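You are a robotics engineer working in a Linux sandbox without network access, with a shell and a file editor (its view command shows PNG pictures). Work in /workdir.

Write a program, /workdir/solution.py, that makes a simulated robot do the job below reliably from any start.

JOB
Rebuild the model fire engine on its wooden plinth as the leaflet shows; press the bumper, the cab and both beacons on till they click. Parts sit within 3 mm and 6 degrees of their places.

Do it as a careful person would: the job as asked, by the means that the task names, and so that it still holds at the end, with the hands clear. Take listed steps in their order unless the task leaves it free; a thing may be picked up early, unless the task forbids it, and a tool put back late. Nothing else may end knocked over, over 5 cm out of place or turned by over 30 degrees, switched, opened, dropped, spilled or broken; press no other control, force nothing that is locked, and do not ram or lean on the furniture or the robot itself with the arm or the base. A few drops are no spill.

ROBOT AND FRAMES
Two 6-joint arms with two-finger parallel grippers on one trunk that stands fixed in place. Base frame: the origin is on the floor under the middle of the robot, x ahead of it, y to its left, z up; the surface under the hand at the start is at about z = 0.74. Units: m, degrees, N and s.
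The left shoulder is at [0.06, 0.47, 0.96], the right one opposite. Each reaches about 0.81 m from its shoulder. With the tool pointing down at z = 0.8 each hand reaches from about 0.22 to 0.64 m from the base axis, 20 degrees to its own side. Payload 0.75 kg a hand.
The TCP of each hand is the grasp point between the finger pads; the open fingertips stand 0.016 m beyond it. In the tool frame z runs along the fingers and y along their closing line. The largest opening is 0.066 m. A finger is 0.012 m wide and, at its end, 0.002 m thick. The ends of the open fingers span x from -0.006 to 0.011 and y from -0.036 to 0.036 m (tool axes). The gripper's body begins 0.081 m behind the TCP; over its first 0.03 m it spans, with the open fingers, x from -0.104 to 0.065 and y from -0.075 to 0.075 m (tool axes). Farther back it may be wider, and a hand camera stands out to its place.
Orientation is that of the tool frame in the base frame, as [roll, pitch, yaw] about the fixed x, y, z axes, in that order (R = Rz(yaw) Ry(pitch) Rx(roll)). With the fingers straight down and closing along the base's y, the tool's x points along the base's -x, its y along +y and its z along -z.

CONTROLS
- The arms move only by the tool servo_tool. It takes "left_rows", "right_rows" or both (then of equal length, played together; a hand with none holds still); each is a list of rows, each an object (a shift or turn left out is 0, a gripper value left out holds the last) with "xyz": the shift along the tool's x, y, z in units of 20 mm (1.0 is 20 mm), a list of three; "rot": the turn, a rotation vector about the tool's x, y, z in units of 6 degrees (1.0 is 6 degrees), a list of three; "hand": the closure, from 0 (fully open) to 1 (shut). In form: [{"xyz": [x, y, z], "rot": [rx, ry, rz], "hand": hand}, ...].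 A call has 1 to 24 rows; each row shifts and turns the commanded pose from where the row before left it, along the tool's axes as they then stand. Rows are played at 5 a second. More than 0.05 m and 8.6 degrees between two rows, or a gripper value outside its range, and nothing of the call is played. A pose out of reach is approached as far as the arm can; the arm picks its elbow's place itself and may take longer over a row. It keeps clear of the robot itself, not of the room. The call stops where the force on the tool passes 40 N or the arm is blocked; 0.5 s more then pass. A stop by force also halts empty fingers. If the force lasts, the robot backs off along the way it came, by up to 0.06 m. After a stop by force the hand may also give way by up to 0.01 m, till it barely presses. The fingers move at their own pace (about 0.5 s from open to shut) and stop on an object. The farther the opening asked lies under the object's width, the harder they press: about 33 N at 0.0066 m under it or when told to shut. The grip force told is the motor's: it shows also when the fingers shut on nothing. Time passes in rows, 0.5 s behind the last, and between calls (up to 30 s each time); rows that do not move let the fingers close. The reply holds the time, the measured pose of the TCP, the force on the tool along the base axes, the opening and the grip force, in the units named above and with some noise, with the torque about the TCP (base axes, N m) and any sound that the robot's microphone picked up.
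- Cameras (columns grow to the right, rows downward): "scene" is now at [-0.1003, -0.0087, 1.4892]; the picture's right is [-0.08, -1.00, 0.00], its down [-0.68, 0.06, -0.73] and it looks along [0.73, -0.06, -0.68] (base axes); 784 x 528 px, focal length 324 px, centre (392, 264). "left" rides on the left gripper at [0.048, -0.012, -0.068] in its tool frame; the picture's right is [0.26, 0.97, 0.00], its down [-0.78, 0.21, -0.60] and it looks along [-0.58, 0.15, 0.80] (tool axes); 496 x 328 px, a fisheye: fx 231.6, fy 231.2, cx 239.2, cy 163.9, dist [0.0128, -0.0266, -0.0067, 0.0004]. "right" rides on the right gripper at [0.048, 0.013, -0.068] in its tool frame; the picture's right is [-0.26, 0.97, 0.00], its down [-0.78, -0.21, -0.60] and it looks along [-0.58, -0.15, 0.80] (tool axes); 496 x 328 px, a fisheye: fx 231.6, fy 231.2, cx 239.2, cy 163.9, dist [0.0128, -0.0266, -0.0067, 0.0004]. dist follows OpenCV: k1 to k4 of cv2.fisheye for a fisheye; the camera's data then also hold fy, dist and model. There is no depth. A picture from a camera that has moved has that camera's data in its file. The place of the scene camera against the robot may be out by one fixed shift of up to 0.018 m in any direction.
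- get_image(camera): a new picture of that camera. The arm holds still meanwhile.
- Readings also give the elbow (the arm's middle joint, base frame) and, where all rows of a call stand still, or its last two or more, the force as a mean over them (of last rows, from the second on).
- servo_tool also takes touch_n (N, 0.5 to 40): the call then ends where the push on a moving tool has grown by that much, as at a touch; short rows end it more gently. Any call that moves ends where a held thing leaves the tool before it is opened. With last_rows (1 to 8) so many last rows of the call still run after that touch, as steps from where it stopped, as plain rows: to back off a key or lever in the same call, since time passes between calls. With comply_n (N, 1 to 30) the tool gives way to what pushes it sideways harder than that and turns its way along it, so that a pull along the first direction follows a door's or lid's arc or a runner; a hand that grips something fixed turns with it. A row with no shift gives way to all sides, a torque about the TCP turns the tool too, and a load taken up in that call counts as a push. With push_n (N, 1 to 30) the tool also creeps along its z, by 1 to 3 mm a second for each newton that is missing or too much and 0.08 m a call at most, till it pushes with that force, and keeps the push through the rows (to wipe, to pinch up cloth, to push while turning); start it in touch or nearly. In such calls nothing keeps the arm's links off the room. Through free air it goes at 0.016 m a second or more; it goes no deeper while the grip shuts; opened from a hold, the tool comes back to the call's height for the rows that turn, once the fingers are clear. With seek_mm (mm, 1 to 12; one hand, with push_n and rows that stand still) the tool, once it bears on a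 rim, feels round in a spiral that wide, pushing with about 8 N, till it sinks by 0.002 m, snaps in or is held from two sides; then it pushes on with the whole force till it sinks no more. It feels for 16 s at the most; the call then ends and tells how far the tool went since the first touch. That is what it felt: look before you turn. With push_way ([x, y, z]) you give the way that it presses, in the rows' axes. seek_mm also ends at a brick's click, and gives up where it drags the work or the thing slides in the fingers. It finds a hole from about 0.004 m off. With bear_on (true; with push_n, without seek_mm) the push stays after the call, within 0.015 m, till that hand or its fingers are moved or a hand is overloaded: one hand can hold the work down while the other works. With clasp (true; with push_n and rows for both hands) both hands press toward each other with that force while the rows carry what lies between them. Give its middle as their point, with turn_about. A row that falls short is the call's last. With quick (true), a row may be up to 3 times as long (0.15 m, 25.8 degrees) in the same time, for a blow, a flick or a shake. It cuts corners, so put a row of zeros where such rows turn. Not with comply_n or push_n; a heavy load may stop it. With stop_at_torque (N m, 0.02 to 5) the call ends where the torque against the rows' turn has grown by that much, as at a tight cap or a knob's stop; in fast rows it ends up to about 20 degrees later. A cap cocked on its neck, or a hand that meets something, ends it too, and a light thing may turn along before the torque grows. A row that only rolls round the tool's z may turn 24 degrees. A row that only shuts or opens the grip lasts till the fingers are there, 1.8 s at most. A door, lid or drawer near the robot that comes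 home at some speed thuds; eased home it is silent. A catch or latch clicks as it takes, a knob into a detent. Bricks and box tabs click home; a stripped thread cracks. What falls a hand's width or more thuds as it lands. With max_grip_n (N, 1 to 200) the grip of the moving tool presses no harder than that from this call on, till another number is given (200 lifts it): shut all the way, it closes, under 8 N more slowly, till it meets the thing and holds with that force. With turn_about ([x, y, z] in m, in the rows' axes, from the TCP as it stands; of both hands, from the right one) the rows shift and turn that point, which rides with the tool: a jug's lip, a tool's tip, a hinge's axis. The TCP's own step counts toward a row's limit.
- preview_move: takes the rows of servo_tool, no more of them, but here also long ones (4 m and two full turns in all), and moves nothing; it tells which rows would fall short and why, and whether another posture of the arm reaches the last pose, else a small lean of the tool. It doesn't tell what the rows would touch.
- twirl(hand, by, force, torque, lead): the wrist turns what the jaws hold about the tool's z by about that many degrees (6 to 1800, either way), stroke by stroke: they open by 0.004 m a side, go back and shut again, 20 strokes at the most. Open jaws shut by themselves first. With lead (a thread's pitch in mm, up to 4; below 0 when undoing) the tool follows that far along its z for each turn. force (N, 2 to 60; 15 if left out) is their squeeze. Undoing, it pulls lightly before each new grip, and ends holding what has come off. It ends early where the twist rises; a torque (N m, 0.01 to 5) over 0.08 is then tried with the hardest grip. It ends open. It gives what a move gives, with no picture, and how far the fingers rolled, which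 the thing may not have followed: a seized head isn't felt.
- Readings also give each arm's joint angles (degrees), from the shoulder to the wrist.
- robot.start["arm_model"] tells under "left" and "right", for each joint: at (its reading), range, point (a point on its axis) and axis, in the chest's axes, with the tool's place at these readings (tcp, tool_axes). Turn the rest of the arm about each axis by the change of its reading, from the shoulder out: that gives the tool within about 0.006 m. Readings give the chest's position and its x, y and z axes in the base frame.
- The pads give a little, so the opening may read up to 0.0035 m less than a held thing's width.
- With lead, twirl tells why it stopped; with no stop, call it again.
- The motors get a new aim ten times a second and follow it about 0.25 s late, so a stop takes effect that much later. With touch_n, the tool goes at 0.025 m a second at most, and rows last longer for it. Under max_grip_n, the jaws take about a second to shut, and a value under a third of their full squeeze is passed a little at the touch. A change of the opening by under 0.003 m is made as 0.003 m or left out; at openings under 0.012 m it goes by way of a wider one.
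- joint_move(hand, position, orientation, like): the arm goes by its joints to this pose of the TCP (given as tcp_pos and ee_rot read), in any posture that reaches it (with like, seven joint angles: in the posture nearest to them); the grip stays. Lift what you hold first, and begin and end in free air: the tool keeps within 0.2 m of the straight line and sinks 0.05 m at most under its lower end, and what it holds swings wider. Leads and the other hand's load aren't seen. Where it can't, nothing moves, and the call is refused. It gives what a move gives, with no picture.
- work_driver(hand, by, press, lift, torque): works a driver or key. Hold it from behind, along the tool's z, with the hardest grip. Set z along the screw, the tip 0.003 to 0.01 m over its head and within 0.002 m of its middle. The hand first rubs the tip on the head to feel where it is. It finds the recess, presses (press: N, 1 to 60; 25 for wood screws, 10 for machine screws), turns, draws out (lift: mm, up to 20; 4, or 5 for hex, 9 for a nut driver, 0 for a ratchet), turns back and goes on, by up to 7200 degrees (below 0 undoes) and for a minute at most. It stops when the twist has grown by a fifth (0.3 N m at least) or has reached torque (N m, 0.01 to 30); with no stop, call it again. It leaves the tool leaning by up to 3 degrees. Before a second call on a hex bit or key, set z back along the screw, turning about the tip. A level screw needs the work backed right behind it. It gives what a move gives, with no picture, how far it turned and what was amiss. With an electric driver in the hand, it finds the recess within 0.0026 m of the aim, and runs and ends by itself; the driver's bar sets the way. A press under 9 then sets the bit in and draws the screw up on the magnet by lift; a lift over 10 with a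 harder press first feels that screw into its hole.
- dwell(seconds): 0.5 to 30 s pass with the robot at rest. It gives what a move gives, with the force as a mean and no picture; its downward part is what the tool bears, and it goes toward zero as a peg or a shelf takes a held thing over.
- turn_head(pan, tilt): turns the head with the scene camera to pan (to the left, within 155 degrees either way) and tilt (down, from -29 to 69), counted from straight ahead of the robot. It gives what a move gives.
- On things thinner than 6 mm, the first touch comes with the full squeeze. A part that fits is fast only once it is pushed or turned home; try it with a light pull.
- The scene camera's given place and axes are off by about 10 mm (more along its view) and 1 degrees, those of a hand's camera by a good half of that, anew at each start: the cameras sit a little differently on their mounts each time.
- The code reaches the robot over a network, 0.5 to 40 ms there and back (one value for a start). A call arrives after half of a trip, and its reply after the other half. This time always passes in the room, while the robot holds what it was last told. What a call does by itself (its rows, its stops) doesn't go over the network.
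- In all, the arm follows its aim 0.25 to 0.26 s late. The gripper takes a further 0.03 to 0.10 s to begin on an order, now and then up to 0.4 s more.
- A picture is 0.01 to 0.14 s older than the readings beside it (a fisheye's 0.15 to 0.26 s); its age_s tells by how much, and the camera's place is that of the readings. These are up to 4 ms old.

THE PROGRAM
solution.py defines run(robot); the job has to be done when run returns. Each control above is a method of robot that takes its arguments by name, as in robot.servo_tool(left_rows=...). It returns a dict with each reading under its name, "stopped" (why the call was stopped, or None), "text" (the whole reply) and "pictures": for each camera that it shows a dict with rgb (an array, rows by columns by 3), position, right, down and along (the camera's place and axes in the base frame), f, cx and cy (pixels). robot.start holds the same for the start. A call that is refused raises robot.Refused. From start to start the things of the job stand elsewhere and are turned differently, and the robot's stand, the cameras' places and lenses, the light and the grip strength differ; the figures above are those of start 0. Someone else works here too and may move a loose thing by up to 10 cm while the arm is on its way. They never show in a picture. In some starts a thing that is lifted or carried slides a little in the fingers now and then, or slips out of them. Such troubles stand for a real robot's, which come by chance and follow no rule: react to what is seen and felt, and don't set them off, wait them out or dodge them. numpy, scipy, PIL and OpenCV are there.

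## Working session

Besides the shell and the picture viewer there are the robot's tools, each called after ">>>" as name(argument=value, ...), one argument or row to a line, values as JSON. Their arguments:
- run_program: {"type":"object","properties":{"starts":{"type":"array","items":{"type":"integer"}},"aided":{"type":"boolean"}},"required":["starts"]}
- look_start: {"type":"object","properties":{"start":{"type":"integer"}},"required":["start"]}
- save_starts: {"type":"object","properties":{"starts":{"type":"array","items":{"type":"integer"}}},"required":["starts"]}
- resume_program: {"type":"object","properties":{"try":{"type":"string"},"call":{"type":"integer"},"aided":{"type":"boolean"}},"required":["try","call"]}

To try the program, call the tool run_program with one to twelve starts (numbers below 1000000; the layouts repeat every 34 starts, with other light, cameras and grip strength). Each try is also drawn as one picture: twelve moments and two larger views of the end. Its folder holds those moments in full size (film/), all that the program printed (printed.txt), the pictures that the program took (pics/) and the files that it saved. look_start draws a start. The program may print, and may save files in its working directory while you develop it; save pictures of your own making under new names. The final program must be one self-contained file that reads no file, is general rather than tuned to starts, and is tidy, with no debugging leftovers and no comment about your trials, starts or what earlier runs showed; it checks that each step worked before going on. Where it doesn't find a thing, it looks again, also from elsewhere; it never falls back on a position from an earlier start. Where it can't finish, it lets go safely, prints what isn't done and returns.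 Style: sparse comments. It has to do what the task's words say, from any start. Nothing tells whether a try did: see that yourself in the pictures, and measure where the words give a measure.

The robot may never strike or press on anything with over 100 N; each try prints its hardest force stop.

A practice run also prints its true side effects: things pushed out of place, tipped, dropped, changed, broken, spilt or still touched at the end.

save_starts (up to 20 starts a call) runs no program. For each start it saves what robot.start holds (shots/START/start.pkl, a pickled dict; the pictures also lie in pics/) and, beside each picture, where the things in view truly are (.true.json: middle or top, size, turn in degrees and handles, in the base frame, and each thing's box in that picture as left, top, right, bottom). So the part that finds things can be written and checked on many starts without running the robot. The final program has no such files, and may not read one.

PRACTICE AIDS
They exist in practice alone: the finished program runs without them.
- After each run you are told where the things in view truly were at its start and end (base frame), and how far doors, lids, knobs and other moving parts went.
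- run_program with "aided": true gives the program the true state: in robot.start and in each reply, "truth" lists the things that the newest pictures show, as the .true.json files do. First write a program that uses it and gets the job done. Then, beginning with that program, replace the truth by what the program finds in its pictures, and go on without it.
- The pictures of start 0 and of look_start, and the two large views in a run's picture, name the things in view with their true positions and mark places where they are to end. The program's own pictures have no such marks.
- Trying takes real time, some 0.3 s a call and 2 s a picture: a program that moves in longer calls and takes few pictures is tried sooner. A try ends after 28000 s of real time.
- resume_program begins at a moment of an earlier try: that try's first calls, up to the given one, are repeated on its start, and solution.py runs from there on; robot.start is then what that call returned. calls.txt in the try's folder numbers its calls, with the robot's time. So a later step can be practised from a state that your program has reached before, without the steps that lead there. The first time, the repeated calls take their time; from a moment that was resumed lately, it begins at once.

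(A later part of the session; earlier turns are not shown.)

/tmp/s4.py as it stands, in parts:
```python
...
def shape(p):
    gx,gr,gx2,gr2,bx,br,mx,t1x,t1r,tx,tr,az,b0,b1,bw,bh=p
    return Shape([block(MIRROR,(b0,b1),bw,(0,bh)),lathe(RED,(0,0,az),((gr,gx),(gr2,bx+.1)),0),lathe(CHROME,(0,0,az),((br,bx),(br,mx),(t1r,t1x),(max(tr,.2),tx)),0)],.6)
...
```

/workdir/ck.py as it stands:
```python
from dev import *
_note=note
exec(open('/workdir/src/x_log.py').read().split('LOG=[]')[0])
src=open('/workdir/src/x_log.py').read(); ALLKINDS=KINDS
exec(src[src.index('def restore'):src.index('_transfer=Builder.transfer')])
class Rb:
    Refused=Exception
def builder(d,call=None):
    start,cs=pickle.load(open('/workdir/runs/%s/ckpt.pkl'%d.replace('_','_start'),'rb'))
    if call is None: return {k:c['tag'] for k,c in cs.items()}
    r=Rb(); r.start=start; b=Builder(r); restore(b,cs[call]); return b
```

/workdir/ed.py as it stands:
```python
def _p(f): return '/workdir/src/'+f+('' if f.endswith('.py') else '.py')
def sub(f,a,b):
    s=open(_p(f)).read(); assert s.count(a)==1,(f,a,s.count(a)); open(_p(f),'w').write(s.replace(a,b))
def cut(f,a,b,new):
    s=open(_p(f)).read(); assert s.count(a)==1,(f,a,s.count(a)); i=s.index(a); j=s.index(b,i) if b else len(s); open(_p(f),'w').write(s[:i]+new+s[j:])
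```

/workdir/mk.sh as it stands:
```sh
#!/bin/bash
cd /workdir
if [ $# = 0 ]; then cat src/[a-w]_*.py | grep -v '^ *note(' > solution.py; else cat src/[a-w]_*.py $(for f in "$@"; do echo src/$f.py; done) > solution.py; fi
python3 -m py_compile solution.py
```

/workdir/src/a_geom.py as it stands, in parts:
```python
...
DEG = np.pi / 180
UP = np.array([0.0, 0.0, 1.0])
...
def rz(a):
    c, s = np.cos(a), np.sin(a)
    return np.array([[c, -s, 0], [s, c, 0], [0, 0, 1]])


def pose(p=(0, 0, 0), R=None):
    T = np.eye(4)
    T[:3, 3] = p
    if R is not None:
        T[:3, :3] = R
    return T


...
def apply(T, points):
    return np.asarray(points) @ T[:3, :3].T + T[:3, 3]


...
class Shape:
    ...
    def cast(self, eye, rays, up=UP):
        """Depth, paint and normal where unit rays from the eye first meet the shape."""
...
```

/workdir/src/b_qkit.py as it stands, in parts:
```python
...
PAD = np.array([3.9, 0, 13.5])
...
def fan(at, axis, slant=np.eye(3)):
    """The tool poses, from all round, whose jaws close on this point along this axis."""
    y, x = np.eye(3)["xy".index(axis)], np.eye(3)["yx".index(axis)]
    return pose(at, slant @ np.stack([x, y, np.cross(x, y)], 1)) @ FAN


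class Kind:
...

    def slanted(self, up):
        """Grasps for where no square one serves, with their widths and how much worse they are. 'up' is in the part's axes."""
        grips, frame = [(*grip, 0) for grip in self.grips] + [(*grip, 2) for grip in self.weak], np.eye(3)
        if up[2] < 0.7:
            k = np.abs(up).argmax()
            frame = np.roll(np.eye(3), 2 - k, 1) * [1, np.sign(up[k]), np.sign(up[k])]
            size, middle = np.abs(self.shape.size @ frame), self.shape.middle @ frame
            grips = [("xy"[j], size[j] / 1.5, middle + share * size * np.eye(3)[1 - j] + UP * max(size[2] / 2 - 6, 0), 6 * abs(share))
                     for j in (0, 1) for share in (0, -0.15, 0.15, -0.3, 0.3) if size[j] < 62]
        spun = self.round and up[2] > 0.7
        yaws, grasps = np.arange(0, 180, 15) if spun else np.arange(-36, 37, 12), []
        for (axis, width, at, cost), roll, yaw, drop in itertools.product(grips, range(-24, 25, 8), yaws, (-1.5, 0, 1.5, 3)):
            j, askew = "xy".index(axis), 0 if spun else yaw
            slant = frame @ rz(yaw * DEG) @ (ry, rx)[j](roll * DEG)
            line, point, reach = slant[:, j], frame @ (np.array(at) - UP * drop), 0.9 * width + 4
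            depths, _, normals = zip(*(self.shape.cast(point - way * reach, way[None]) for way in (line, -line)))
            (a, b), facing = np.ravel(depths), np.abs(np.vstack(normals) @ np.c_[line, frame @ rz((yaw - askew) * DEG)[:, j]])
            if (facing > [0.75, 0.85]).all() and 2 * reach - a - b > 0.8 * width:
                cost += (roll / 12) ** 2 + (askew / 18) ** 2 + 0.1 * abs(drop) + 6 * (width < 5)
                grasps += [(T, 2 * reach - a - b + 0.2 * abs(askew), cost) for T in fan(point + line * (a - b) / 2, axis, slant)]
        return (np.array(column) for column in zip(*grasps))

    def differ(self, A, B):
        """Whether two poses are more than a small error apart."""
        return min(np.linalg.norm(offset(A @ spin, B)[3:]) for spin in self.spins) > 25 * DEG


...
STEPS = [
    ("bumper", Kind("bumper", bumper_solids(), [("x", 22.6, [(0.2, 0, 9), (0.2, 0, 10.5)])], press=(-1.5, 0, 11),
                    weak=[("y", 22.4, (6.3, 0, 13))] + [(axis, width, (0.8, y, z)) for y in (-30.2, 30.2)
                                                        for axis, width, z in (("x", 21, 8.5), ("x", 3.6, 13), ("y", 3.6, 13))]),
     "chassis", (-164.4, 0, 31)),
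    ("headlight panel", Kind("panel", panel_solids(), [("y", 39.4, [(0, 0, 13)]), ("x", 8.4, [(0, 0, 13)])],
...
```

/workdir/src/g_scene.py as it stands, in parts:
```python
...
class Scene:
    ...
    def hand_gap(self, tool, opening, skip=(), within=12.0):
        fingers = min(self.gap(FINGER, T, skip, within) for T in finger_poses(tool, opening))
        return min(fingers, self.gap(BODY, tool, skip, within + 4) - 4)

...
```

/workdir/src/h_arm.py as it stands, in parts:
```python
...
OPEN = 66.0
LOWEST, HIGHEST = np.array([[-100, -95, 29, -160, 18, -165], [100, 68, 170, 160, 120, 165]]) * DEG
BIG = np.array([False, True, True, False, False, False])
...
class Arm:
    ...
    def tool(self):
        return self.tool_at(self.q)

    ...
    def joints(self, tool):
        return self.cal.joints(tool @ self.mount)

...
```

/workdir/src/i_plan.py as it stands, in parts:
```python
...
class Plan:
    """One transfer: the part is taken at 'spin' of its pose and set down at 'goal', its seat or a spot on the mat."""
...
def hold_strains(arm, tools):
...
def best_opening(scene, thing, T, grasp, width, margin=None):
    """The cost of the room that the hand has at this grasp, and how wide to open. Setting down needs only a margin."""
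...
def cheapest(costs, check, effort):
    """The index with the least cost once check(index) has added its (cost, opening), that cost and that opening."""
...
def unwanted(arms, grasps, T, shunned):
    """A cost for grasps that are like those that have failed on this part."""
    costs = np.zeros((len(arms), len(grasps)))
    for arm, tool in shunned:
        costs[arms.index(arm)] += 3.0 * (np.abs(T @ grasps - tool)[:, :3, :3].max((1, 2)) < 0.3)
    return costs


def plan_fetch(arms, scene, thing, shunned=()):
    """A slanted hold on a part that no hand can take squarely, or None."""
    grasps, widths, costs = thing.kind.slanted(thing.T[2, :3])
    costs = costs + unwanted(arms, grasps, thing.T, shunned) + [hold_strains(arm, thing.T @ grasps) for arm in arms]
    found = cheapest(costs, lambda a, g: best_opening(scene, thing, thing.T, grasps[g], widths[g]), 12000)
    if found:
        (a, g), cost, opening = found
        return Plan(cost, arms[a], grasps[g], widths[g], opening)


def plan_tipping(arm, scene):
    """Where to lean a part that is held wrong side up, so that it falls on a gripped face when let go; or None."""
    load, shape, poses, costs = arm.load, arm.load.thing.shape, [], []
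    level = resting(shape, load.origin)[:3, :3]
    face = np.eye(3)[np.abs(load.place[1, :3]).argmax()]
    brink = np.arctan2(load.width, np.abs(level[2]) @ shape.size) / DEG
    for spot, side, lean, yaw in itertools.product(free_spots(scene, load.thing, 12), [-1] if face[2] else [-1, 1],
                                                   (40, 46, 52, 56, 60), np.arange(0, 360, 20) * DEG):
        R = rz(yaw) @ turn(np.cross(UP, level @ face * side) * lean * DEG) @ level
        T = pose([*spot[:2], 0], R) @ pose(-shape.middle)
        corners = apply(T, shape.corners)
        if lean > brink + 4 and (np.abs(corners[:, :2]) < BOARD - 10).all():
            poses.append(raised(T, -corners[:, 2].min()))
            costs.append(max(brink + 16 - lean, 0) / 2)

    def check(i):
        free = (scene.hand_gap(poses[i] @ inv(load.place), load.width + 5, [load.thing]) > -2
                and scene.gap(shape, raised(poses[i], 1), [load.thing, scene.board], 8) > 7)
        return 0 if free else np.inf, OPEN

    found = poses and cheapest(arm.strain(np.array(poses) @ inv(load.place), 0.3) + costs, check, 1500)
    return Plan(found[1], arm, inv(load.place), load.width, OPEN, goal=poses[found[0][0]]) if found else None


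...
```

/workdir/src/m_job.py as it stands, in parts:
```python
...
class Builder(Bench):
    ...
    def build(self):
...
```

```bash
cd /workdir && cat > /tmp/e3.py <<'EOF'
from ed import *
cut('b_qkit','    def slanted(self, up):','    def differ(','''    def slanted(self, up, phase):
        """Grasps for where no square one serves, with their widths and how much worse they are.

        'up' is in the part's axes; each phase gives other grasps.
        """
        grips, frame = [(*grip, 0) for grip in self.grips] + [(*grip, 2) for grip in self.weak], np.eye(3)
        if up[2] < 0.7:
            k = np.abs(up).argmax()
            frame = np.roll(np.eye(3), 2 - k, 1) * [1, np.sign(up[k]), np.sign(up[k])]
            size, middle = np.abs(self.shape.size @ frame), self.shape.middle @ frame
            middle[2] += max(size[2] / 2 - 6, 0)
            grips = [("xy"[j], size[j] / 1.5, middle + share * size * np.eye(3)[1 - j], 6 * abs(share))
                     for j in (0, 1) for share in (0, -0.15, 0.15, -0.3, 0.3) if size[j] < 62]
        spun, shift = self.round and up[2] > 0.7, (phase * np.sqrt([2, 3, 5]) + 0.5) % 1 - 0.5
        rolls, yaws = 8 * (np.arange(-3, 4) + shift[0]), 12 * ((np.arange(15) if spun else np.arange(-3, 4)) + shift[1])
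        grasps = []
        for (axis, width, at, cost), roll, yaw, drop in itertools.product(grips, rolls, yaws, (-1.5, 0, 1.5, 3)):
            j, askew = "xy".index(axis), 0 if spun else yaw
            slant = frame @ rz(yaw * DEG) @ (ry, rx)[j](roll * DEG) @ (rx, ry)[j](7.5 * shift[2] * DEG)
            line, point, reach = slant[:, j], frame @ (np.array(at) - UP * drop), 0.9 * width + 4
            depths, _, normals = zip(*(self.shape.cast(point - way * reach, way[None]) for way in (line, -line)))
            (a, b), facing = np.ravel(depths), np.abs(np.vstack(normals) @ np.c_[line, frame @ rz((yaw - askew) * DEG)[:, j]])
            if (facing > [0.75, 0.85]).all() and 2 * reach - a - b > 0.8 * width:
                point, width = point + line * (a - b) / 2, 2 * reach - a - b
            elif up[2] < 0.7 or max(abs(roll), abs(askew)) > 13:
                continue
            cost += (roll / 12) ** 2 + (askew / 18) ** 2 + 0.1 * abs(drop) + 6 * (width < 5)
            grasps += [(T, width + 0.2 * abs(askew), cost) for T in fan(point, axis, slant)]
        return (np.array(column) for column in zip(*grasps))

''')
cut('i_plan','''    grasps, widths, costs = thing.kind.slanted(''','def plan_tipping','''    for phase in range(12):
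        grasps, widths, costs = thing.kind.slanted(thing.T[2, :3], phase)
        costs = costs + unwanted(arms, grasps, thing.T, shunned) + [hold_strains(arm, thing.T @ grasps) for arm in arms]
        if found := cheapest(costs, lambda a, g: best_opening(scene, thing, thing.T, grasps[g], widths[g]), 12000):
            (a, g), cost, opening = found
            return Plan(cost, arms[a], grasps[g], widths[g], opening)
    return None


''')
sub('h_arm','[100, 68, 170','[100, 68.5, 170')
EOF
./py /tmp/e3.py; cat > /tmp/a5.py <<'EOF'
from ck import *
import dev,time
ks=builder('023_118'); k=max(ks)
b=builder('023_118',k)
th=[t for t in b.loose if t.kind.name=='siren'][0]; T0=th.T
for dx,dy,yaw in ((0,0,0),(0,0,20),(0,0,45),(0,0,70),(0,0,90),(0,0,135),(0,0,180),(-10,0,0),(0,30,0),(0,-30,0)):
    th.T=pose((dx,dy,0))@T0@pose(R=rz(yaw*DEG)); t=time.time()
    p=plan_fetch(b.arms,b.scene,th)
    if p: tool=th.T@p.grasp; print(dx,dy,yaw,'%.0fs'%(time.time()-t),p.arm.side,'%.1f %.1f %.1f'%(p.cost,p.width,p.opening),tool[:3,2],p.grasp[:3,1],apply(p.grasp,PAD),b.scene.hand_gap(tool,p.opening,[th]),p.arm.joints(tool)[1]/DEG)
    else: print(dx,dy,yaw,None,time.time()-t)
EOF
./py /tmp/a5.py
```

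```text
0 0 0 4s right 9.4 16.1 21.1 [ 0.16  0.54 -0.82] [ 0.99  0.1  -0.12] [ 0.6  0.  12.5] 1.2713958246077368 67.9791912393275
0 0 20 6s right 9.1 16.9 21.9 [ 0.16  0.53 -0.83] [ 0.97 -0.17 -0.17] [ 0.6  0.  12.5] 1.584028429980762 68.11557857112008
0 0 45 None 20.618566513061523
0 0 70 8s right 10.4 16.7 21.7 [ 0.2   0.45 -0.87] [-0.44  0.88  0.17] [-2.36 -0.27 15.45] 1.2945599392765388 67.66599739944438
0 0 90 3s right 7.9 12.4 20.4 [ 0.2   0.52 -0.83] [ 0.15 -0.97 -0.2 ] [-2.43 -0.42 15.41] 2.148535733972876 66.69373802199061
0 0 135 None 7.878750324249268
0 0 180 11s right 9.7 15.3 20.3 [ 0.13  0.66 -0.74] [-1.   -0.03 -0.01] [ 0.6  0.  11. ] 0.8260314312082926 67.37872004822427
-10 0 0 5s right 10.2 15.2 32.0 [ 0.15  0.44 -0.89] [-0.27  0.86 -0.43] [-2.58  0.24 13.88] 2.1065211096211875 67.75750180376119
0 30 0 None 15.760106086730957
0 -30 0 1s right 5.2 13.8 32.0 [ 0.26  0.27 -0.93] [-0.2   0.94 -0.28] [-2.55  0.23 13.93] 3.054924359729185 64.22363312625362
```

```bash
cd /workdir && cat > src/y1.py <<'EOF'
RESUME=('023_start118',378)
def EXPERIMENT(b):
    del STEPS[4:]
    b.build()
EOF
./mk.sh x_log y1
```

```text
(no output)
```

>>> resume_program(
  try="023_start118",
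  call=378,
  aided=true,
)

```text
start 118: the program ran to its end; ended at 744 s after 188 calls; force stops 0; side effects: none; picture: runs/034_start118/film.png
truly, at the start (base frame, m): fire engine chassis middle [0.501, -0.061, 0.784], turned -91.0 degrees; headlight panel middle [0.594, 0.178, 0.757], turned 66.0 degrees; brass bell middle [0.494, 0.293, 0.756], turned -30.0 degrees; siren middle [0.592, -0.043, 0.758], turned 172.0 degrees; cab interior middle [0.427, 0.24, 0.765], turned -98.0 degrees; engine cover middle [0.288, 0.082, 0.761], turned -45.0 degrees; tool locker middle [0.557, -0.398, 0.755], turned -146.0 degrees; yellow ladder middle [0.584, -0.31, 0.752], turned -13.0 degrees; boom cradle middle [0.369, -0.483, 0.767], turned -171.0 degrees; boom turret middle [0.307, -0.241, 0.764], turned -37.0 degrees; main boom middle [0.392, -0.115, 0.758], turned 91.0 degrees; basket boom middle [0.321, -0.073, 0.754], turned -90.0 degrees; rescue basket middle [0.43, -0.374, 0.76], turned 110.0 degrees; front bumper middle [0.633, 0.274, 0.753], turned 114.0 degrees; fire engine cab middle [0.318, 0.264, 0.778], turned 40.0 degrees; amber beacon middle [0.569, 0.376, 0.755], turned -107.0 degrees
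truly, at the end (base frame, m): fire engine chassis middle [0.501, -0.061, 0.784], turned -91.0 degrees; headlight panel middle [0.504, 0.096, 0.8], turned -91.0 degrees; brass bell middle [0.534, 0.102, 0.799], turned -165.0 degrees; siren middle [0.474, 0.103, 0.8], turned -92.0 degrees; cab interior middle [0.427, 0.24, 0.765], turned -98.0 degrees; engine cover middle [0.289, 0.082, 0.761], turned -45.0 degrees; tool locker middle [0.557, -0.398, 0.755], turned -146.0 degrees; yellow ladder middle [0.584, -0.31, 0.752], turned -13.0 degrees; boom cradle middle [0.369, -0.483, 0.767], turned -171.0 degrees; boom turret middle [0.307, -0.241, 0.764], turned -37.0 degrees; main boom middle [0.392, -0.115, 0.758], turned 91.0 degrees; basket boom middle [0.321, -0.073, 0.754], turned -90.0 degrees; rescue basket middle [0.43, -0.374, 0.76], turned 110.0 degrees; front bumper middle [0.504, 0.103, 0.788], turned -91.0 degrees; fire engine cab middle [0.318, 0.264, 0.778], turned 40.0 degrees; amber beacon middle [0.569, 0.376, 0.755], turned -107.0 degrees
built 4 calls 566 pictures 21 troubles []
```

```bash
cd /workdir && grep -v " down " runs/034_start118/notes.txt | cut -c1-190 | head -40
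```

```text
[378] CKPT siren
[378] PLAN siren right cost 9.4 width 16.1 opening 21.1 [164.32  18.16   9.47] -> False False [ 0.16  0.54 -0.82]
[385]    locate 1 -0.31 0.57 -0.00 -0.00 -0.00 -0.19 share 0.73 TRUTH [-1.3  0.5  0.8] yaw 5 tilt 0/0
[385]    likeness 1.31
[391]    locate 2 0.17 0.10 0.00 -0.00 -0.00 0.46 share 0.69 TRUTH [-1.5  0.4  0.8] yaw 5 tilt 0/0
[407]    gripped 13.5 22.5
[413]    held 3 0.25 -2.00 0.10 2.84 -0.22 -8.53 0.46
[416]    follow 0 match 0.53/0.53 share 0.31/0.31
[416]    in hand 4 0.02 0.00 0.00 0.00 -0.01 0.00 width 13.5 TRUTH [-0.8  2.4  0.4] yaw -1 tilt 10/7
[416]    astray 2.97 -1.85 1.08 2.10 0.14 -8.44 [ 2.93 -0.43  1.09]
[419]    follow 0 match 0.47/0.47 share 0.36/0.36
[419]    in hand 5 -0.00 -0.00 -0.00 0.00 0.00 -0.00 width 13.5 TRUTH [-0.1  1.7  1.7] yaw -2 tilt 3/0
[436]    locate 6 1.08 1.22 0.00 -0.00 0.00 -0.20 share 0.65 TRUTH [0.3 0.4 0.8] yaw -1 tilt 0/0
[436]    set down, likeness 1.21
[436] CKPT siren
[436] PLAN siren left cost 1.8 width 15.0 opening 32.0 [-36.95 100.58   9.47] -> [ 42.31 164.37  42.07] True [-0.   -0.13 -0.99]
[442]    locate 7 0.14 0.46 -0.01 -0.00 0.00 -0.22 share 0.65 TRUTH [ 0.2 -0.   0.8] yaw -1 tilt 0/0
[442]    likeness 1.16
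[451]    locate 8 0.03 0.04 -0.00 -0.00 0.00 -0.15 share 0.66 TRUTH [ 0.1 -0.1  0.8] yaw -1 tilt 0/0
[455]    settle False 3 [-0.79 -1.88  0.25] -> [ 1.59 -0.51  0.76] [-0.36  0.04  0.23] trim [ 0.03 -0.3   0.33 -0.1  -0.11 -0.11]
[459]    settle False 3 [ 0.72 -1.59  2.14] -> [-0.51  0.71 -1.43] [-0.06  0.04  0.12] trim [-0.06 -0.2   0.1   0.04 -0.16 -0.11]
[465]    gripped 13.5 20.7
[468]    held 9 -0.32 0.13 0.02 -0.49 0.03 0.11 0.57
[469]    astray 0.06 0.03 1.88 0.00 0.35 0.01 [-0.01  0.03  1.89]
[472]    follow 7 match 0.48/0.49 share 0.69/0.66
[472]    in hand 10 -0.03 0.03 -0.21 0.01 0.25 0.01 width 13.5 TRUTH [-0.4 -0.3  0.2] yaw -1 tilt 1/0
[472]    watch chassis -0.08 -0.13 -0.01 -0.01 -0.01 0.05 0.69
[472]    watch carrier -0.04 -0.23 0.00 0.00 -0.00 0.11 0.60
[477]    follow 7 match 0.49/0.49 share 0.69/0.65
[477]    in hand 11 0.19 0.05 -0.19 0.02 0.12 0.02 width 13.5 TRUTH [ 0.1 -0.6  0.7] yaw -1 tilt 1/0
[477]    watch chassis 0.01 -0.04 -0.01 -0.02 -0.02 -0.01 0.71
[477]    watch carrier 0.00 0.02 0.00 0.00 -0.00 -0.01 0.55
[504]    SITS siren 12 -0.07 0.03 0.45 -0.03 -0.10 -0.04 lead 0.31 there 0.67
[504]    RESULT siren 12 True TRUTH [ 0.3 -0.4  0.9] yaw -1 tilt 0/0
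[504] CKPT bell
[504] PLAN bell left cost 1.7 width 11.6 opening 32.0 [ 59.3  354.94   8.35] -> [102.45 163.35  42.  ] True [-0.24  0.1  -0.97]
[507]    locate 13 -0.07 -0.15 0.00 -0.00 0.00 -0.01 share 0.72 TRUTH [-0.  -1.2 -0.1] yaw 175 tilt 0/0
[507]    likeness 1.51
[512]    locate 14 -0.06 0.04 0.00 -0.00 0.00 -0.01 share 0.70 TRUTH [ 0.  -1.2 -0.1] yaw 175 tilt 0/0
[519]    gripped 12.0 24.4
```

```bash
cd /workdir && ./mk.sh x_log
```

```text
(no output)
```

>>> run_program(
  starts=[152,158,159,136,137,138,139,140],
  aided=true,
)

```text
start 152: the program ran to its end; ended at 967 s after 395 calls; force stops 0; side effects: none; picture: runs/035_start152/film.png
truly, at the start (base frame, m): fire engine chassis middle [0.501, -0.061, 0.784], turned -91.0 degrees; headlight panel middle [0.594, 0.178, 0.757], turned 66.0 degrees; brass bell middle [0.494, 0.293, 0.756], turned -30.0 degrees; cab interior middle [0.427, 0.239, 0.765], turned -98.0 degrees; engine cover middle [0.289, 0.082, 0.761], turned -45.0 degrees; tool locker middle [0.557, -0.398, 0.755], turned -146.0 degrees; yellow ladder middle [0.584, -0.31, 0.752], turned -13.0 degrees; boom cradle middle [0.369, -0.483, 0.767], turned -171.0 degrees; boom turret middle [0.307, -0.242, 0.764], turned -37.0 degrees; main boom middle [0.392, -0.115, 0.758], turned 91.0 degrees; basket boom middle [0.321, -0.073, 0.754], turned -90.0 degrees; rescue basket middle [0.43, -0.374, 0.76], turned 110.0 degrees; front bumper middle [0.634, 0.274, 0.753], turned 114.0 degrees; fire engine cab middle [0.318, 0.264, 0.778], turned 40.0 degrees; green work board middle [0.429, -0.06, 0.744], turned -91.0 degrees
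truly, at the end (base frame, m): fire engine chassis middle [0.501, -0.061, 0.784], turned -91.0 degrees; headlight panel middle [0.504, 0.096, 0.8], turned -91.0 degrees; brass bell middle [0.494, 0.293, 0.756], turned -30.0 degrees; siren middle [0.592, -0.043, 0.758], turned 172.0 degrees; cab interior middle [0.427, 0.239, 0.765], turned -98.0 degrees; engine cover middle [0.289, 0.082, 0.761], turned -45.0 degrees; tool locker middle [0.557, -0.398, 0.755], turned -147.0 degrees; yellow ladder middle [0.584, -0.31, 0.752], turned -13.0 degrees; boom cradle middle [0.369, -0.483, 0.767], turned -171.0 degrees; boom turret middle [0.307, -0.242, 0.764], turned -37.0 degrees; main boom middle [0.392, -0.115, 0.758], turned 91.0 degrees; basket boom middle [0.321, -0.073, 0.754], turned -90.0 degrees; rescue basket middle [0.43, -0.374, 0.76], turned 110.0 degrees; front bumper middle [0.504, 0.103, 0.788], turned -91.0 degrees; fire engine cab middle [0.318, 0.264, 0.778], turned 40.0 degrees; amber beacon middle [0.569, 0.376, 0.755], turned -108.0 degrees
Stopped: the siren won't go on. Not done: siren, bell, interior, cab, left beacon, right beacon, engine cover, cradle, ladder, locker, turret, main boom, basket boom, basket.
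built 2 calls 395 pictures 59 troubles [' siren no hand gets at the siren', ' siren no hand gets at the siren', ' siren no hand gets at the siren', ' siren no hand gets at the siren', ' siren no hand gets at the siren', ' siren no hand gets at the siren', ' siren no hand gets at the siren', ' siren no hand gets at the siren', ' siren no hand gets at the siren', ' siren no hand gets at the siren', ' siren no hand gets at the siren', ' siren no hand gets at the siren']

start 158: the program ran to its end; ended at 1881 s after 1305 calls; force stops 0; side effects: none; picture: runs/035_start158/film.png
truly, at the start (base frame, m): fire engine chassis middle [0.495, -0.054, 0.784], turned -89.0 degrees; headlight panel middle [0.501, 0.283, 0.757], turned 137.0 degrees; brass bell middle [0.627, 0.247, 0.748], turned -48.0 degrees; siren middle [0.485, 0.171, 0.758], turned -73.0 degrees; cab interior middle [0.334, 0.357, 0.765], turned -51.0 degrees; engine cover middle [0.305, 0.208, 0.761], turned -106.0 degrees; tool locker middle [0.662, -0.337, 0.747], turned 59.0 degrees; yellow ladder middle [0.486, -0.371, 0.755], turned -58.0 degrees; boom cradle middle [0.387, -0.351, 0.767], turned -70.0 degrees; boom turret middle [0.357, -0.294, 0.764], turned -52.0 degrees; main boom middle [0.369, -0.046, 0.758], turned 88.0 degrees; basket boom middle [0.315, -0.07, 0.754], turned -88.0 degrees; rescue basket middle [0.367, -0.413, 0.76], turned 27.0 degrees; front bumper middle [0.506, 0.209, 0.756], turned -93.0 degrees; fire engine cab middle [0.583, 0.344, 0.778], turned 66.0 degrees; amber beacon middle [0.366, 0.194, 0.755], turned -38.0 degrees
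truly, at the end (base frame, m): fire engine chassis middle [0.496, -0.054, 0.784], turned -89.0 degrees; headlight panel middle [0.494, 0.103, 0.8], turned -89.0 degrees; siren middle [0.464, 0.108, 0.8], turned -90.0 degrees; cab interior middle [0.495, 0.067, 0.801], turned -89.0 degrees; engine cover middle [0.495, 0.003, 0.809], turned -89.0 degrees; tool locker middle [0.468, -0.094, 0.819], turned 91.0 degrees; boom cradle middle [0.496, -0.028, 0.831], turned -90.0 degrees; boom turret middle [0.497, -0.184, 0.828], turned -89.0 degrees; main boom middle [0.496, -0.099, 0.848], turned -89.0 degrees; basket boom middle [0.497, -0.116, 0.858], turned -89.0 degrees; rescue basket middle [0.498, -0.216, 0.868], turned 90.0 degrees; front bumper middle [0.494, 0.11, 0.788], turned -89.0 degrees; fire engine cab middle [0.495, 0.059, 0.814], turned -90.0 degrees; amber beacon middle [0.479, 0.068, 0.845], turned -91.0 degrees
built 16 calls 1305 pictures 165 troubles []

start 159: the program ran to its end; ended at 1924 s after 1392 calls; force stops 0; side effects: none; picture: runs/035_start159/film.png
truly, at the start (base frame, m): fire engine chassis middle [0.501, -0.094, 0.784], turned -91.0 degrees; headlight panel middle [0.566, 0.277, 0.757], turned 87.0 degrees; brass bell middle [0.591, 0.026, 0.756], turned 138.0 degrees; siren middle [0.589, 0.199, 0.758], turned -91.0 degrees; cab interior middle [0.373, 0.355, 0.763], turned -177.0 degrees; engine cover middle [0.407, 0.096, 0.761], turned 131.0 degrees; tool locker middle [0.566, -0.394, 0.755], turned 133.0 degrees; yellow ladder middle [0.546, -0.485, 0.755], turned -8.0 degrees; boom cradle middle [0.449, -0.487, 0.767], turned 73.0 degrees; boom turret middle [0.335, -0.409, 0.764],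 turned -91.0 degrees; main boom middle [0.389, -0.136, 0.758], turned 76.0 degrees; basket boom middle [0.321, -0.107, 0.754], turned -90.0 degrees; rescue basket middle [0.316, -0.474, 0.76], turned 52.0 degrees; front bumper middle [0.691, 0.203, 0.748], turned -153.0 degrees; fire engine cab middle [0.437, 0.234, 0.778], turned -153.0 degrees; amber beacon middle [0.334, 0.193, 0.755], turned -82.0 degrees
truly, at the end (base frame, m): fire engine chassis middle [0.501, -0.094, 0.784], turned -91.0 degrees; headlight panel middle [0.503, 0.064, 0.8], turned -89.0 degrees; brass bell middle [0.533, 0.069, 0.799], turned -145.0 degrees; siren middle [0.473, 0.069, 0.8], turned -91.0 degrees; cab interior middle [0.502, 0.027, 0.801], turned -90.0 degrees; engine cover middle [0.502, -0.037, 0.809], turned -91.0 degrees; tool locker middle [0.473, -0.133, 0.819], turned -91.0 degrees; yellow ladder middle [0.529, -0.134, 0.819], turned -91.0 degrees; boom cradle middle [0.501, -0.068, 0.831], turned -91.0 degrees; boom turret middle [0.499, -0.224, 0.828], turned -91.0 degrees; main boom middle [0.5, -0.139, 0.848], turned -91.0 degrees; basket boom middle [0.5, -0.157, 0.858], turned -91.0 degrees; rescue basket middle [0.497, -0.257, 0.868], turned 89.0 degrees; front bumper middle [0.503, 0.07, 0.788], turned -91.0 degrees; fire engine cab middle [0.502, 0.019, 0.814], turned -91.0 degrees; amber beacon middle [0.518, 0.028, 0.845], turned 92.0 degrees
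built 16 calls 1392 pictures 156 troubles []

start 136: the program ran to its end; ended at 1865 s after 1314 calls; force stops 0; side effects: none; picture: runs/035_start136/film.png
truly, at the start (base frame, m): fire engine chassis middle [0.498, -0.068, 0.784], turned -90.0 degrees; headlight panel middle [0.676, 0.258, 0.749], turned -47.0 degrees; brass bell middle [0.515, 0.317, 0.756], turned 123.0 degrees; siren middle [0.502, 0.249, 0.758], turned -77.0 degrees; cab interior middle [0.378, 0.179, 0.765], turned -137.0 degrees; engine cover middle [0.288, 0.14, 0.761], turned -101.0 degrees; tool locker middle [0.675, -0.336, 0.747], turned 95.0 degrees; yellow ladder middle [0.559, -0.346, 0.755], turned -99.0 degrees; boom cradle middle [0.294, -0.298, 0.767], turned -36.0 degrees; boom turret middle [0.354, -0.3, 0.764], turned -144.0 degrees; main boom middle [0.388, -0.074, 0.758], turned -87.0 degrees; basket boom middle [0.318, -0.084, 0.754], turned -89.0 degrees; rescue basket middle [0.288, -0.358, 0.76], turned -136.0 degrees; front bumper middle [0.543, 0.167, 0.756], turned 66.0 degrees; fire engine cab middle [0.365, 0.37, 0.778], turned -125.0 degrees; amber beacon middle [0.547, 0.35, 0.755], turned -94.0 degrees
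truly, at the end (base frame, m): fire engine chassis middle [0.499, -0.068, 0.784], turned -90.0 degrees; headlight panel middle [0.498, 0.089, 0.8], turned -89.0 degrees; siren middle [0.469, 0.094, 0.8], turned -90.0 degrees; cab interior middle [0.499, 0.053, 0.801], turned -90.0 degrees; engine cover middle [0.498, -0.012, 0.809], turned -90.0 degrees; tool locker middle [0.471, -0.109, 0.819], turned 90.0 degrees; boom cradle middle [0.498, -0.042, 0.831], turned -90.0 degrees; boom turret middle [0.499, -0.199, 0.828], turned -180.0 degrees; main boom middle [0.499, -0.114, 0.848], turned -90.0 degrees; basket boom middle [0.498, -0.131, 0.858], turned -90.0 degrees; rescue basket middle [0.498, -0.231, 0.868], turned -90.0 degrees; front bumper middle [0.498, 0.096, 0.788], turned -90.0 degrees; fire engine cab middle [0.498, 0.044, 0.814], turned -90.0 degrees; amber beacon middle [0.482, 0.054, 0.845], turned -119.0 degrees; amber beacon middle [0.514, 0.054, 0.845], turned 28.0 degrees
built 16 calls 1314 pictures 163 troubles []

start 137: the program ran to its end; ended at 2508 s after 1748 calls; force stops 0; side effects: none; picture: runs/035_start137/film.png
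truly, at the start (base frame, m): fire engine chassis middle [0.59, -0.062, 0.784], turned -90.0 degrees; headlight panel middle [0.737, 0.249, 0.749], turned -99.0 degrees; brass bell middle [0.585, 0.207, 0.756], turned 18.0 degrees; cab interior middle [0.633, 0.35, 0.765], turned 143.0 degrees; engine cover middle [0.502, 0.245, 0.761], turned 149.0 degrees; tool locker middle [0.674, -0.367, 0.755], turned 16.0 degrees; yellow ladder middle [0.586, -0.421, 0.755], turned 71.0 degrees; boom cradle middle [0.437, -0.353, 0.767], turned -115.0 degrees; boom turret middle [0.441, -0.266, 0.764], turned 26.0 degrees; main boom middle [0.488, 0.074, 0.758], turned -103.0 degrees; basket boom middle [0.378, -0.16, 0.754], turned 89.0 degrees; rescue basket middle [0.468, -0.488, 0.76], turned -122.0 degrees; front bumper middle [0.654, 0.269, 0.756], turned -51.0 degrees; fire engine cab middle [0.426, 0.351, 0.778], turned 26.0 degrees; amber beacon middle [0.375, 0.233, 0.755], turned -53.0 degrees; green work board middle [0.518, -0.062, 0.744], turned -90.0 degrees
truly, at the end (base frame, m): fire engine chassis middle [0.591, -0.062, 0.784], turned -91.0 degrees; headlight panel middle [0.592, 0.095, 0.8], turned -90.0 degrees; brass bell middle [0.622, 0.101, 0.799], turned 126.0 degrees; siren middle [0.562, 0.1, 0.8], turned -91.0 degrees; cab interior middle [0.592, 0.059, 0.801], turned -91.0 degrees; engine cover middle [0.591, -0.005, 0.809], turned 89.0 degrees; tool locker middle [0.562, -0.102, 0.819], turned 90.0 degrees; yellow ladder middle [0.618, -0.103, 0.819], turned 90.0 degrees; boom cradle middle [0.591, -0.036, 0.831], turned -91.0 degrees; boom turret middle [0.59, -0.192, 0.828], turned 179.0 degrees; main boom middle [0.591, -0.107, 0.848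], turned -91.0 degrees; basket boom middle [0.591, -0.124, 0.858], turned -90.0 degrees; rescue basket middle [0.59, -0.225, 0.868], turned 90.0 degrees; front bumper middle [0.593, 0.102, 0.788], turned -91.0 degrees; fire engine cab middle [0.592, 0.05, 0.814], turned -91.0 degrees; amber beacon middle [0.576, 0.06, 0.845], turned 95.0 degrees
built 16 calls 1748 pictures 202 troubles [' bumper things have been moved', ' bell the bell slipped out']

start 138: the program did not end by itself; ended at 340 s after 194 calls; force stops 1, the hardest at 40 N; side effects: aerial bumper is still touched; picture: runs/035_start138/film.png
truly, at the start (base frame, m): fire engine chassis middle [0.511, -0.047, 0.784], turned -90.0 degrees; headlight panel middle [0.711, 0.176, 0.749], turned 1.0 degrees; siren middle [0.597, 0.186, 0.758], turned 79.0 degrees; cab interior middle [0.333, 0.152, 0.765], turned 57.0 degrees; engine cover middle [0.306, 0.258, 0.761], turned -113.0 degrees; tool locker middle [0.633, -0.386, 0.752], turned -148.0 degrees; yellow ladder middle [0.524, -0.31, 0.755], turned 142.0 degrees; boom cradle middle [0.512, -0.462, 0.767], turned 147.0 degrees; boom turret middle [0.374, -0.297, 0.764], turned 57.0 degrees; main boom middle [0.401, -0.052, 0.758], turned -88.0 degrees; basket boom middle [0.324, -0.12, 0.754], turned 93.0 degrees; rescue basket middle [0.387, -0.364, 0.76], turned 71.0 degrees; front bumper middle [0.629, 0.29, 0.753], turned 25.0 degrees; fire engine cab middle [0.418, 0.376, 0.778], turned 40.0 degrees; amber beacon middle [0.34, 0.329, 0.755], turned -50.0 degrees; amber beacon middle [0.412, -0.184, 0.755], turned -129.0 degrees
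truly, at the end (base frame, m): fire engine chassis middle [0.511, -0.047, 0.784], turned -90.0 degrees; headlight panel middle [0.711, 0.176, 0.749], turned 1.0 degrees; brass bell middle [0.552, 0.232, 0.756], turned 147.0 degrees; cab interior middle [0.333, 0.152, 0.765], turned 57.0 degrees; engine cover middle [0.306, 0.258, 0.761], turned -113.0 degrees; tool locker middle [0.633, -0.386, 0.752], turned -148.0 degrees; yellow ladder middle [0.524, -0.31, 0.755], turned 142.0 degrees; boom cradle middle [0.512, -0.462, 0.767], turned 147.0 degrees; boom turret middle [0.374, -0.297, 0.764], turned 57.0 degrees; main boom middle [0.401, -0.052, 0.758], turned -88.0 degrees; basket boom middle [0.324, -0.12, 0.754], turned 93.0 degrees; rescue basket middle [0.387, -0.364, 0.76], turned 71.0 degrees; front bumper middle [0.509, 0.117, 0.817], turned -90.0 degrees; fire engine cab middle [0.418, 0.376, 0.778], turned 40.0 degrees; amber beacon middle [0.34, 0.329, 0.755], turned -50.0 degrees; amber beacon middle [0.412, -0.184, 0.755], turned -129.0 degrees

start 139: the program ran to its end; ended at 2427 s after 1563 calls; force stops 0; side effects: none; picture: runs/035_start139/film.png
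truly, at the start (base frame, m): fire engine chassis middle [0.454, -0.076, 0.784], turned -92.0 degrees; headlight panel middle [0.58, 0.254, 0.744], turned 59.0 degrees; brass bell middle [0.525, 0.229, 0.756], turned 162.0 degrees; cab interior middle [0.318, 0.177, 0.765], turned -9.0 degrees; engine cover middle [0.381, 0.176, 0.761], turned -131.0 degrees; tool locker middle [0.533, -0.177, 0.755], turned -89.0 degrees; yellow ladder middle [0.485, -0.313, 0.755], turned 10.0 degrees; boom cradle middle [0.29, -0.316, 0.767], turned -83.0 degrees; boom turret middle [0.274, -0.41, 0.764], turned -52.0 degrees; main boom middle [0.344, -0.078, 0.758], turned -89.0 degrees; basket boom middle [0.274, -0.086, 0.754], turned -91.0 degrees; rescue basket middle [0.36, -0.443, 0.76], turned 18.0 degrees; front bumper middle [0.45, 0.27, 0.756], turned -175.0 degrees; fire engine cab middle [0.475, 0.375, 0.776], turned 0.0 degrees; amber beacon middle [0.346, 0.226, 0.755], turned 22.0 degrees; amber beacon middle [0.359, 0.099, 0.755], turned -120.0 degrees
truly, at the end (base frame, m): fire engine chassis middle [0.455, -0.077, 0.784], turned -92.0 degrees; headlight panel middle [0.46, 0.081, 0.8], turned -92.0 degrees; brass bell middle [0.49, 0.085, 0.799], turned -159.0 degrees; siren middle [0.43, 0.087, 0.8], turned -94.0 degrees; cab interior middle [0.459, 0.044, 0.801], turned -92.0 degrees; engine cover middle [0.457, -0.02, 0.809], turned -92.0 degrees; tool locker middle [0.426, -0.116, 0.819], turned -92.0 degrees; yellow ladder middle [0.482, -0.118, 0.819], turned 88.0 degrees; boom cradle middle [0.456, -0.051, 0.831], turned 88.0 degrees; boom turret middle [0.451, -0.207, 0.828], turned -92.0 degrees; main boom middle [0.454, -0.123, 0.848],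 turned -92.0 degrees; basket boom middle [0.454, -0.14, 0.858], turned -92.0 degrees; rescue basket middle [0.45, -0.24, 0.868], turned 88.0 degrees; front bumper middle [0.46, 0.087, 0.788], turned -92.0 degrees; fire engine cab middle [0.458, 0.036, 0.814], turned -92.0 degrees; amber beacon middle [0.475, 0.044, 0.845], turned -44.0 degrees
built 16 calls 1563 pictures 203 troubles []

start 140: the program ran to its end; ended at 1340 s after 847 calls; force stops 0; side effects: none; picture: runs/035_start140/film.png
truly, at the start (base frame, m): fire engine chassis middle [0.509, -0.1, 0.784], turned -91.0 degrees; headlight panel middle [0.482, 0.272, 0.757], turned 104.0 degrees; brass bell middle [0.572, 0.238, 0.756], turned -98.0 degrees; siren middle [0.624, 0.221, 0.746], turned 74.0 degrees; cab interior middle [0.431, 0.193, 0.765], turned -49.0 degrees; engine cover middle [0.407, 0.067, 0.761], turned 101.0 degrees; tool locker middle [0.728, -0.368, 0.747], turned -86.0 degrees; yellow ladder middle [0.644, -0.331, 0.747], turned 26.0 degrees; boom cradle middle [0.314, -0.303, 0.767], turned 128.0 degrees; boom turret middle [0.336, -0.228, 0.764], turned -178.0 degrees; main boom middle [0.397, -0.387, 0.758], turned -2.0 degrees; basket boom middle [0.325, -0.072, 0.754], turned -90.0 degrees; rescue basket middle [0.488, -0.462, 0.76], turned 91.0 degrees; front bumper middle [0.591, -0.11, 0.756], turned 178.0 degrees; fire engine cab middle [0.372, 0.34, 0.778], turned 138.0 degrees; amber beacon middle [0.378, 0.209, 0.755], turned 122.0 degrees
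truly, at the end (base frame, m): fire engine chassis middle [0.509, -0.1, 0.784], turned -91.0 degrees; headlight panel middle [0.511, 0.057, 0.8], turned -90.0 degrees; siren middle [0.394, -0.117, 0.754], turned 139.0 degrees; cab interior middle [0.431, 0.193, 0.765], turned -49.0 degrees; engine cover middle [0.407, 0.067, 0.761], turned 101.0 degrees; tool locker middle [0.728, -0.368, 0.747], turned -86.0 degrees; yellow ladder middle [0.644, -0.331, 0.747], turned 26.0 degrees; boom cradle middle [0.314, -0.303, 0.767], turned 128.0 degrees; boom turret middle [0.336, -0.227, 0.764], turned -178.0 degrees; main boom middle [0.397, -0.387, 0.758], turned -2.0 degrees; basket boom middle [0.325, -0.072, 0.754], turned -90.0 degrees; rescue basket middle [0.426, -0.446, 0.76], turned 87.0 degrees; front bumper middle [0.511, 0.063, 0.788], turned -91.0 degrees; fire engine cab middle [0.372, 0.34, 0.778], turned 138.0 degrees
Stopped: the siren won't go on. Not done: siren, bell, interior, cab, left beacon, right beacon, engine cover, cradle, ladder, locker, turret, main boom, basket boom, basket.
built 2 calls 847 pictures 131 troubles [' headlight panel things have been moved']
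```

```bash
cd /workdir; ls runs/035_start138; cat runs/035_start138/printed.txt | tail; tail -25 runs/035_start138/calls.txt | cut -c1-220
```

```text
calls.txt
film
film.png
pics
printed.txt
solution.py
170 314.9 s servo_tool
171 315.9 s dwell
172 315.9 s get_image
173 319.6 s servo_tool
174 320.7 s dwell
175 320.7 s get_image
176 322.9 s servo_tool
177 324.0 s servo_tool
178 324.8 s servo_tool
179 325.5 s servo_tool
180 326.2 s servo_tool
181 327.3 s dwell
182 327.3 s get_image
183 328.4 s servo_tool
184 329.1 s servo_tool
185 329.9 s servo_tool
186 330.6 s servo_tool
187 331.4 s servo_tool
188 332.9 s servo_tool
189 333.9 s dwell
190 333.9 s get_image
191 335.5 s servo_tool
192 338.5 s servo_tool
193 339.5 s dwell
194 339.6 s get_image
```

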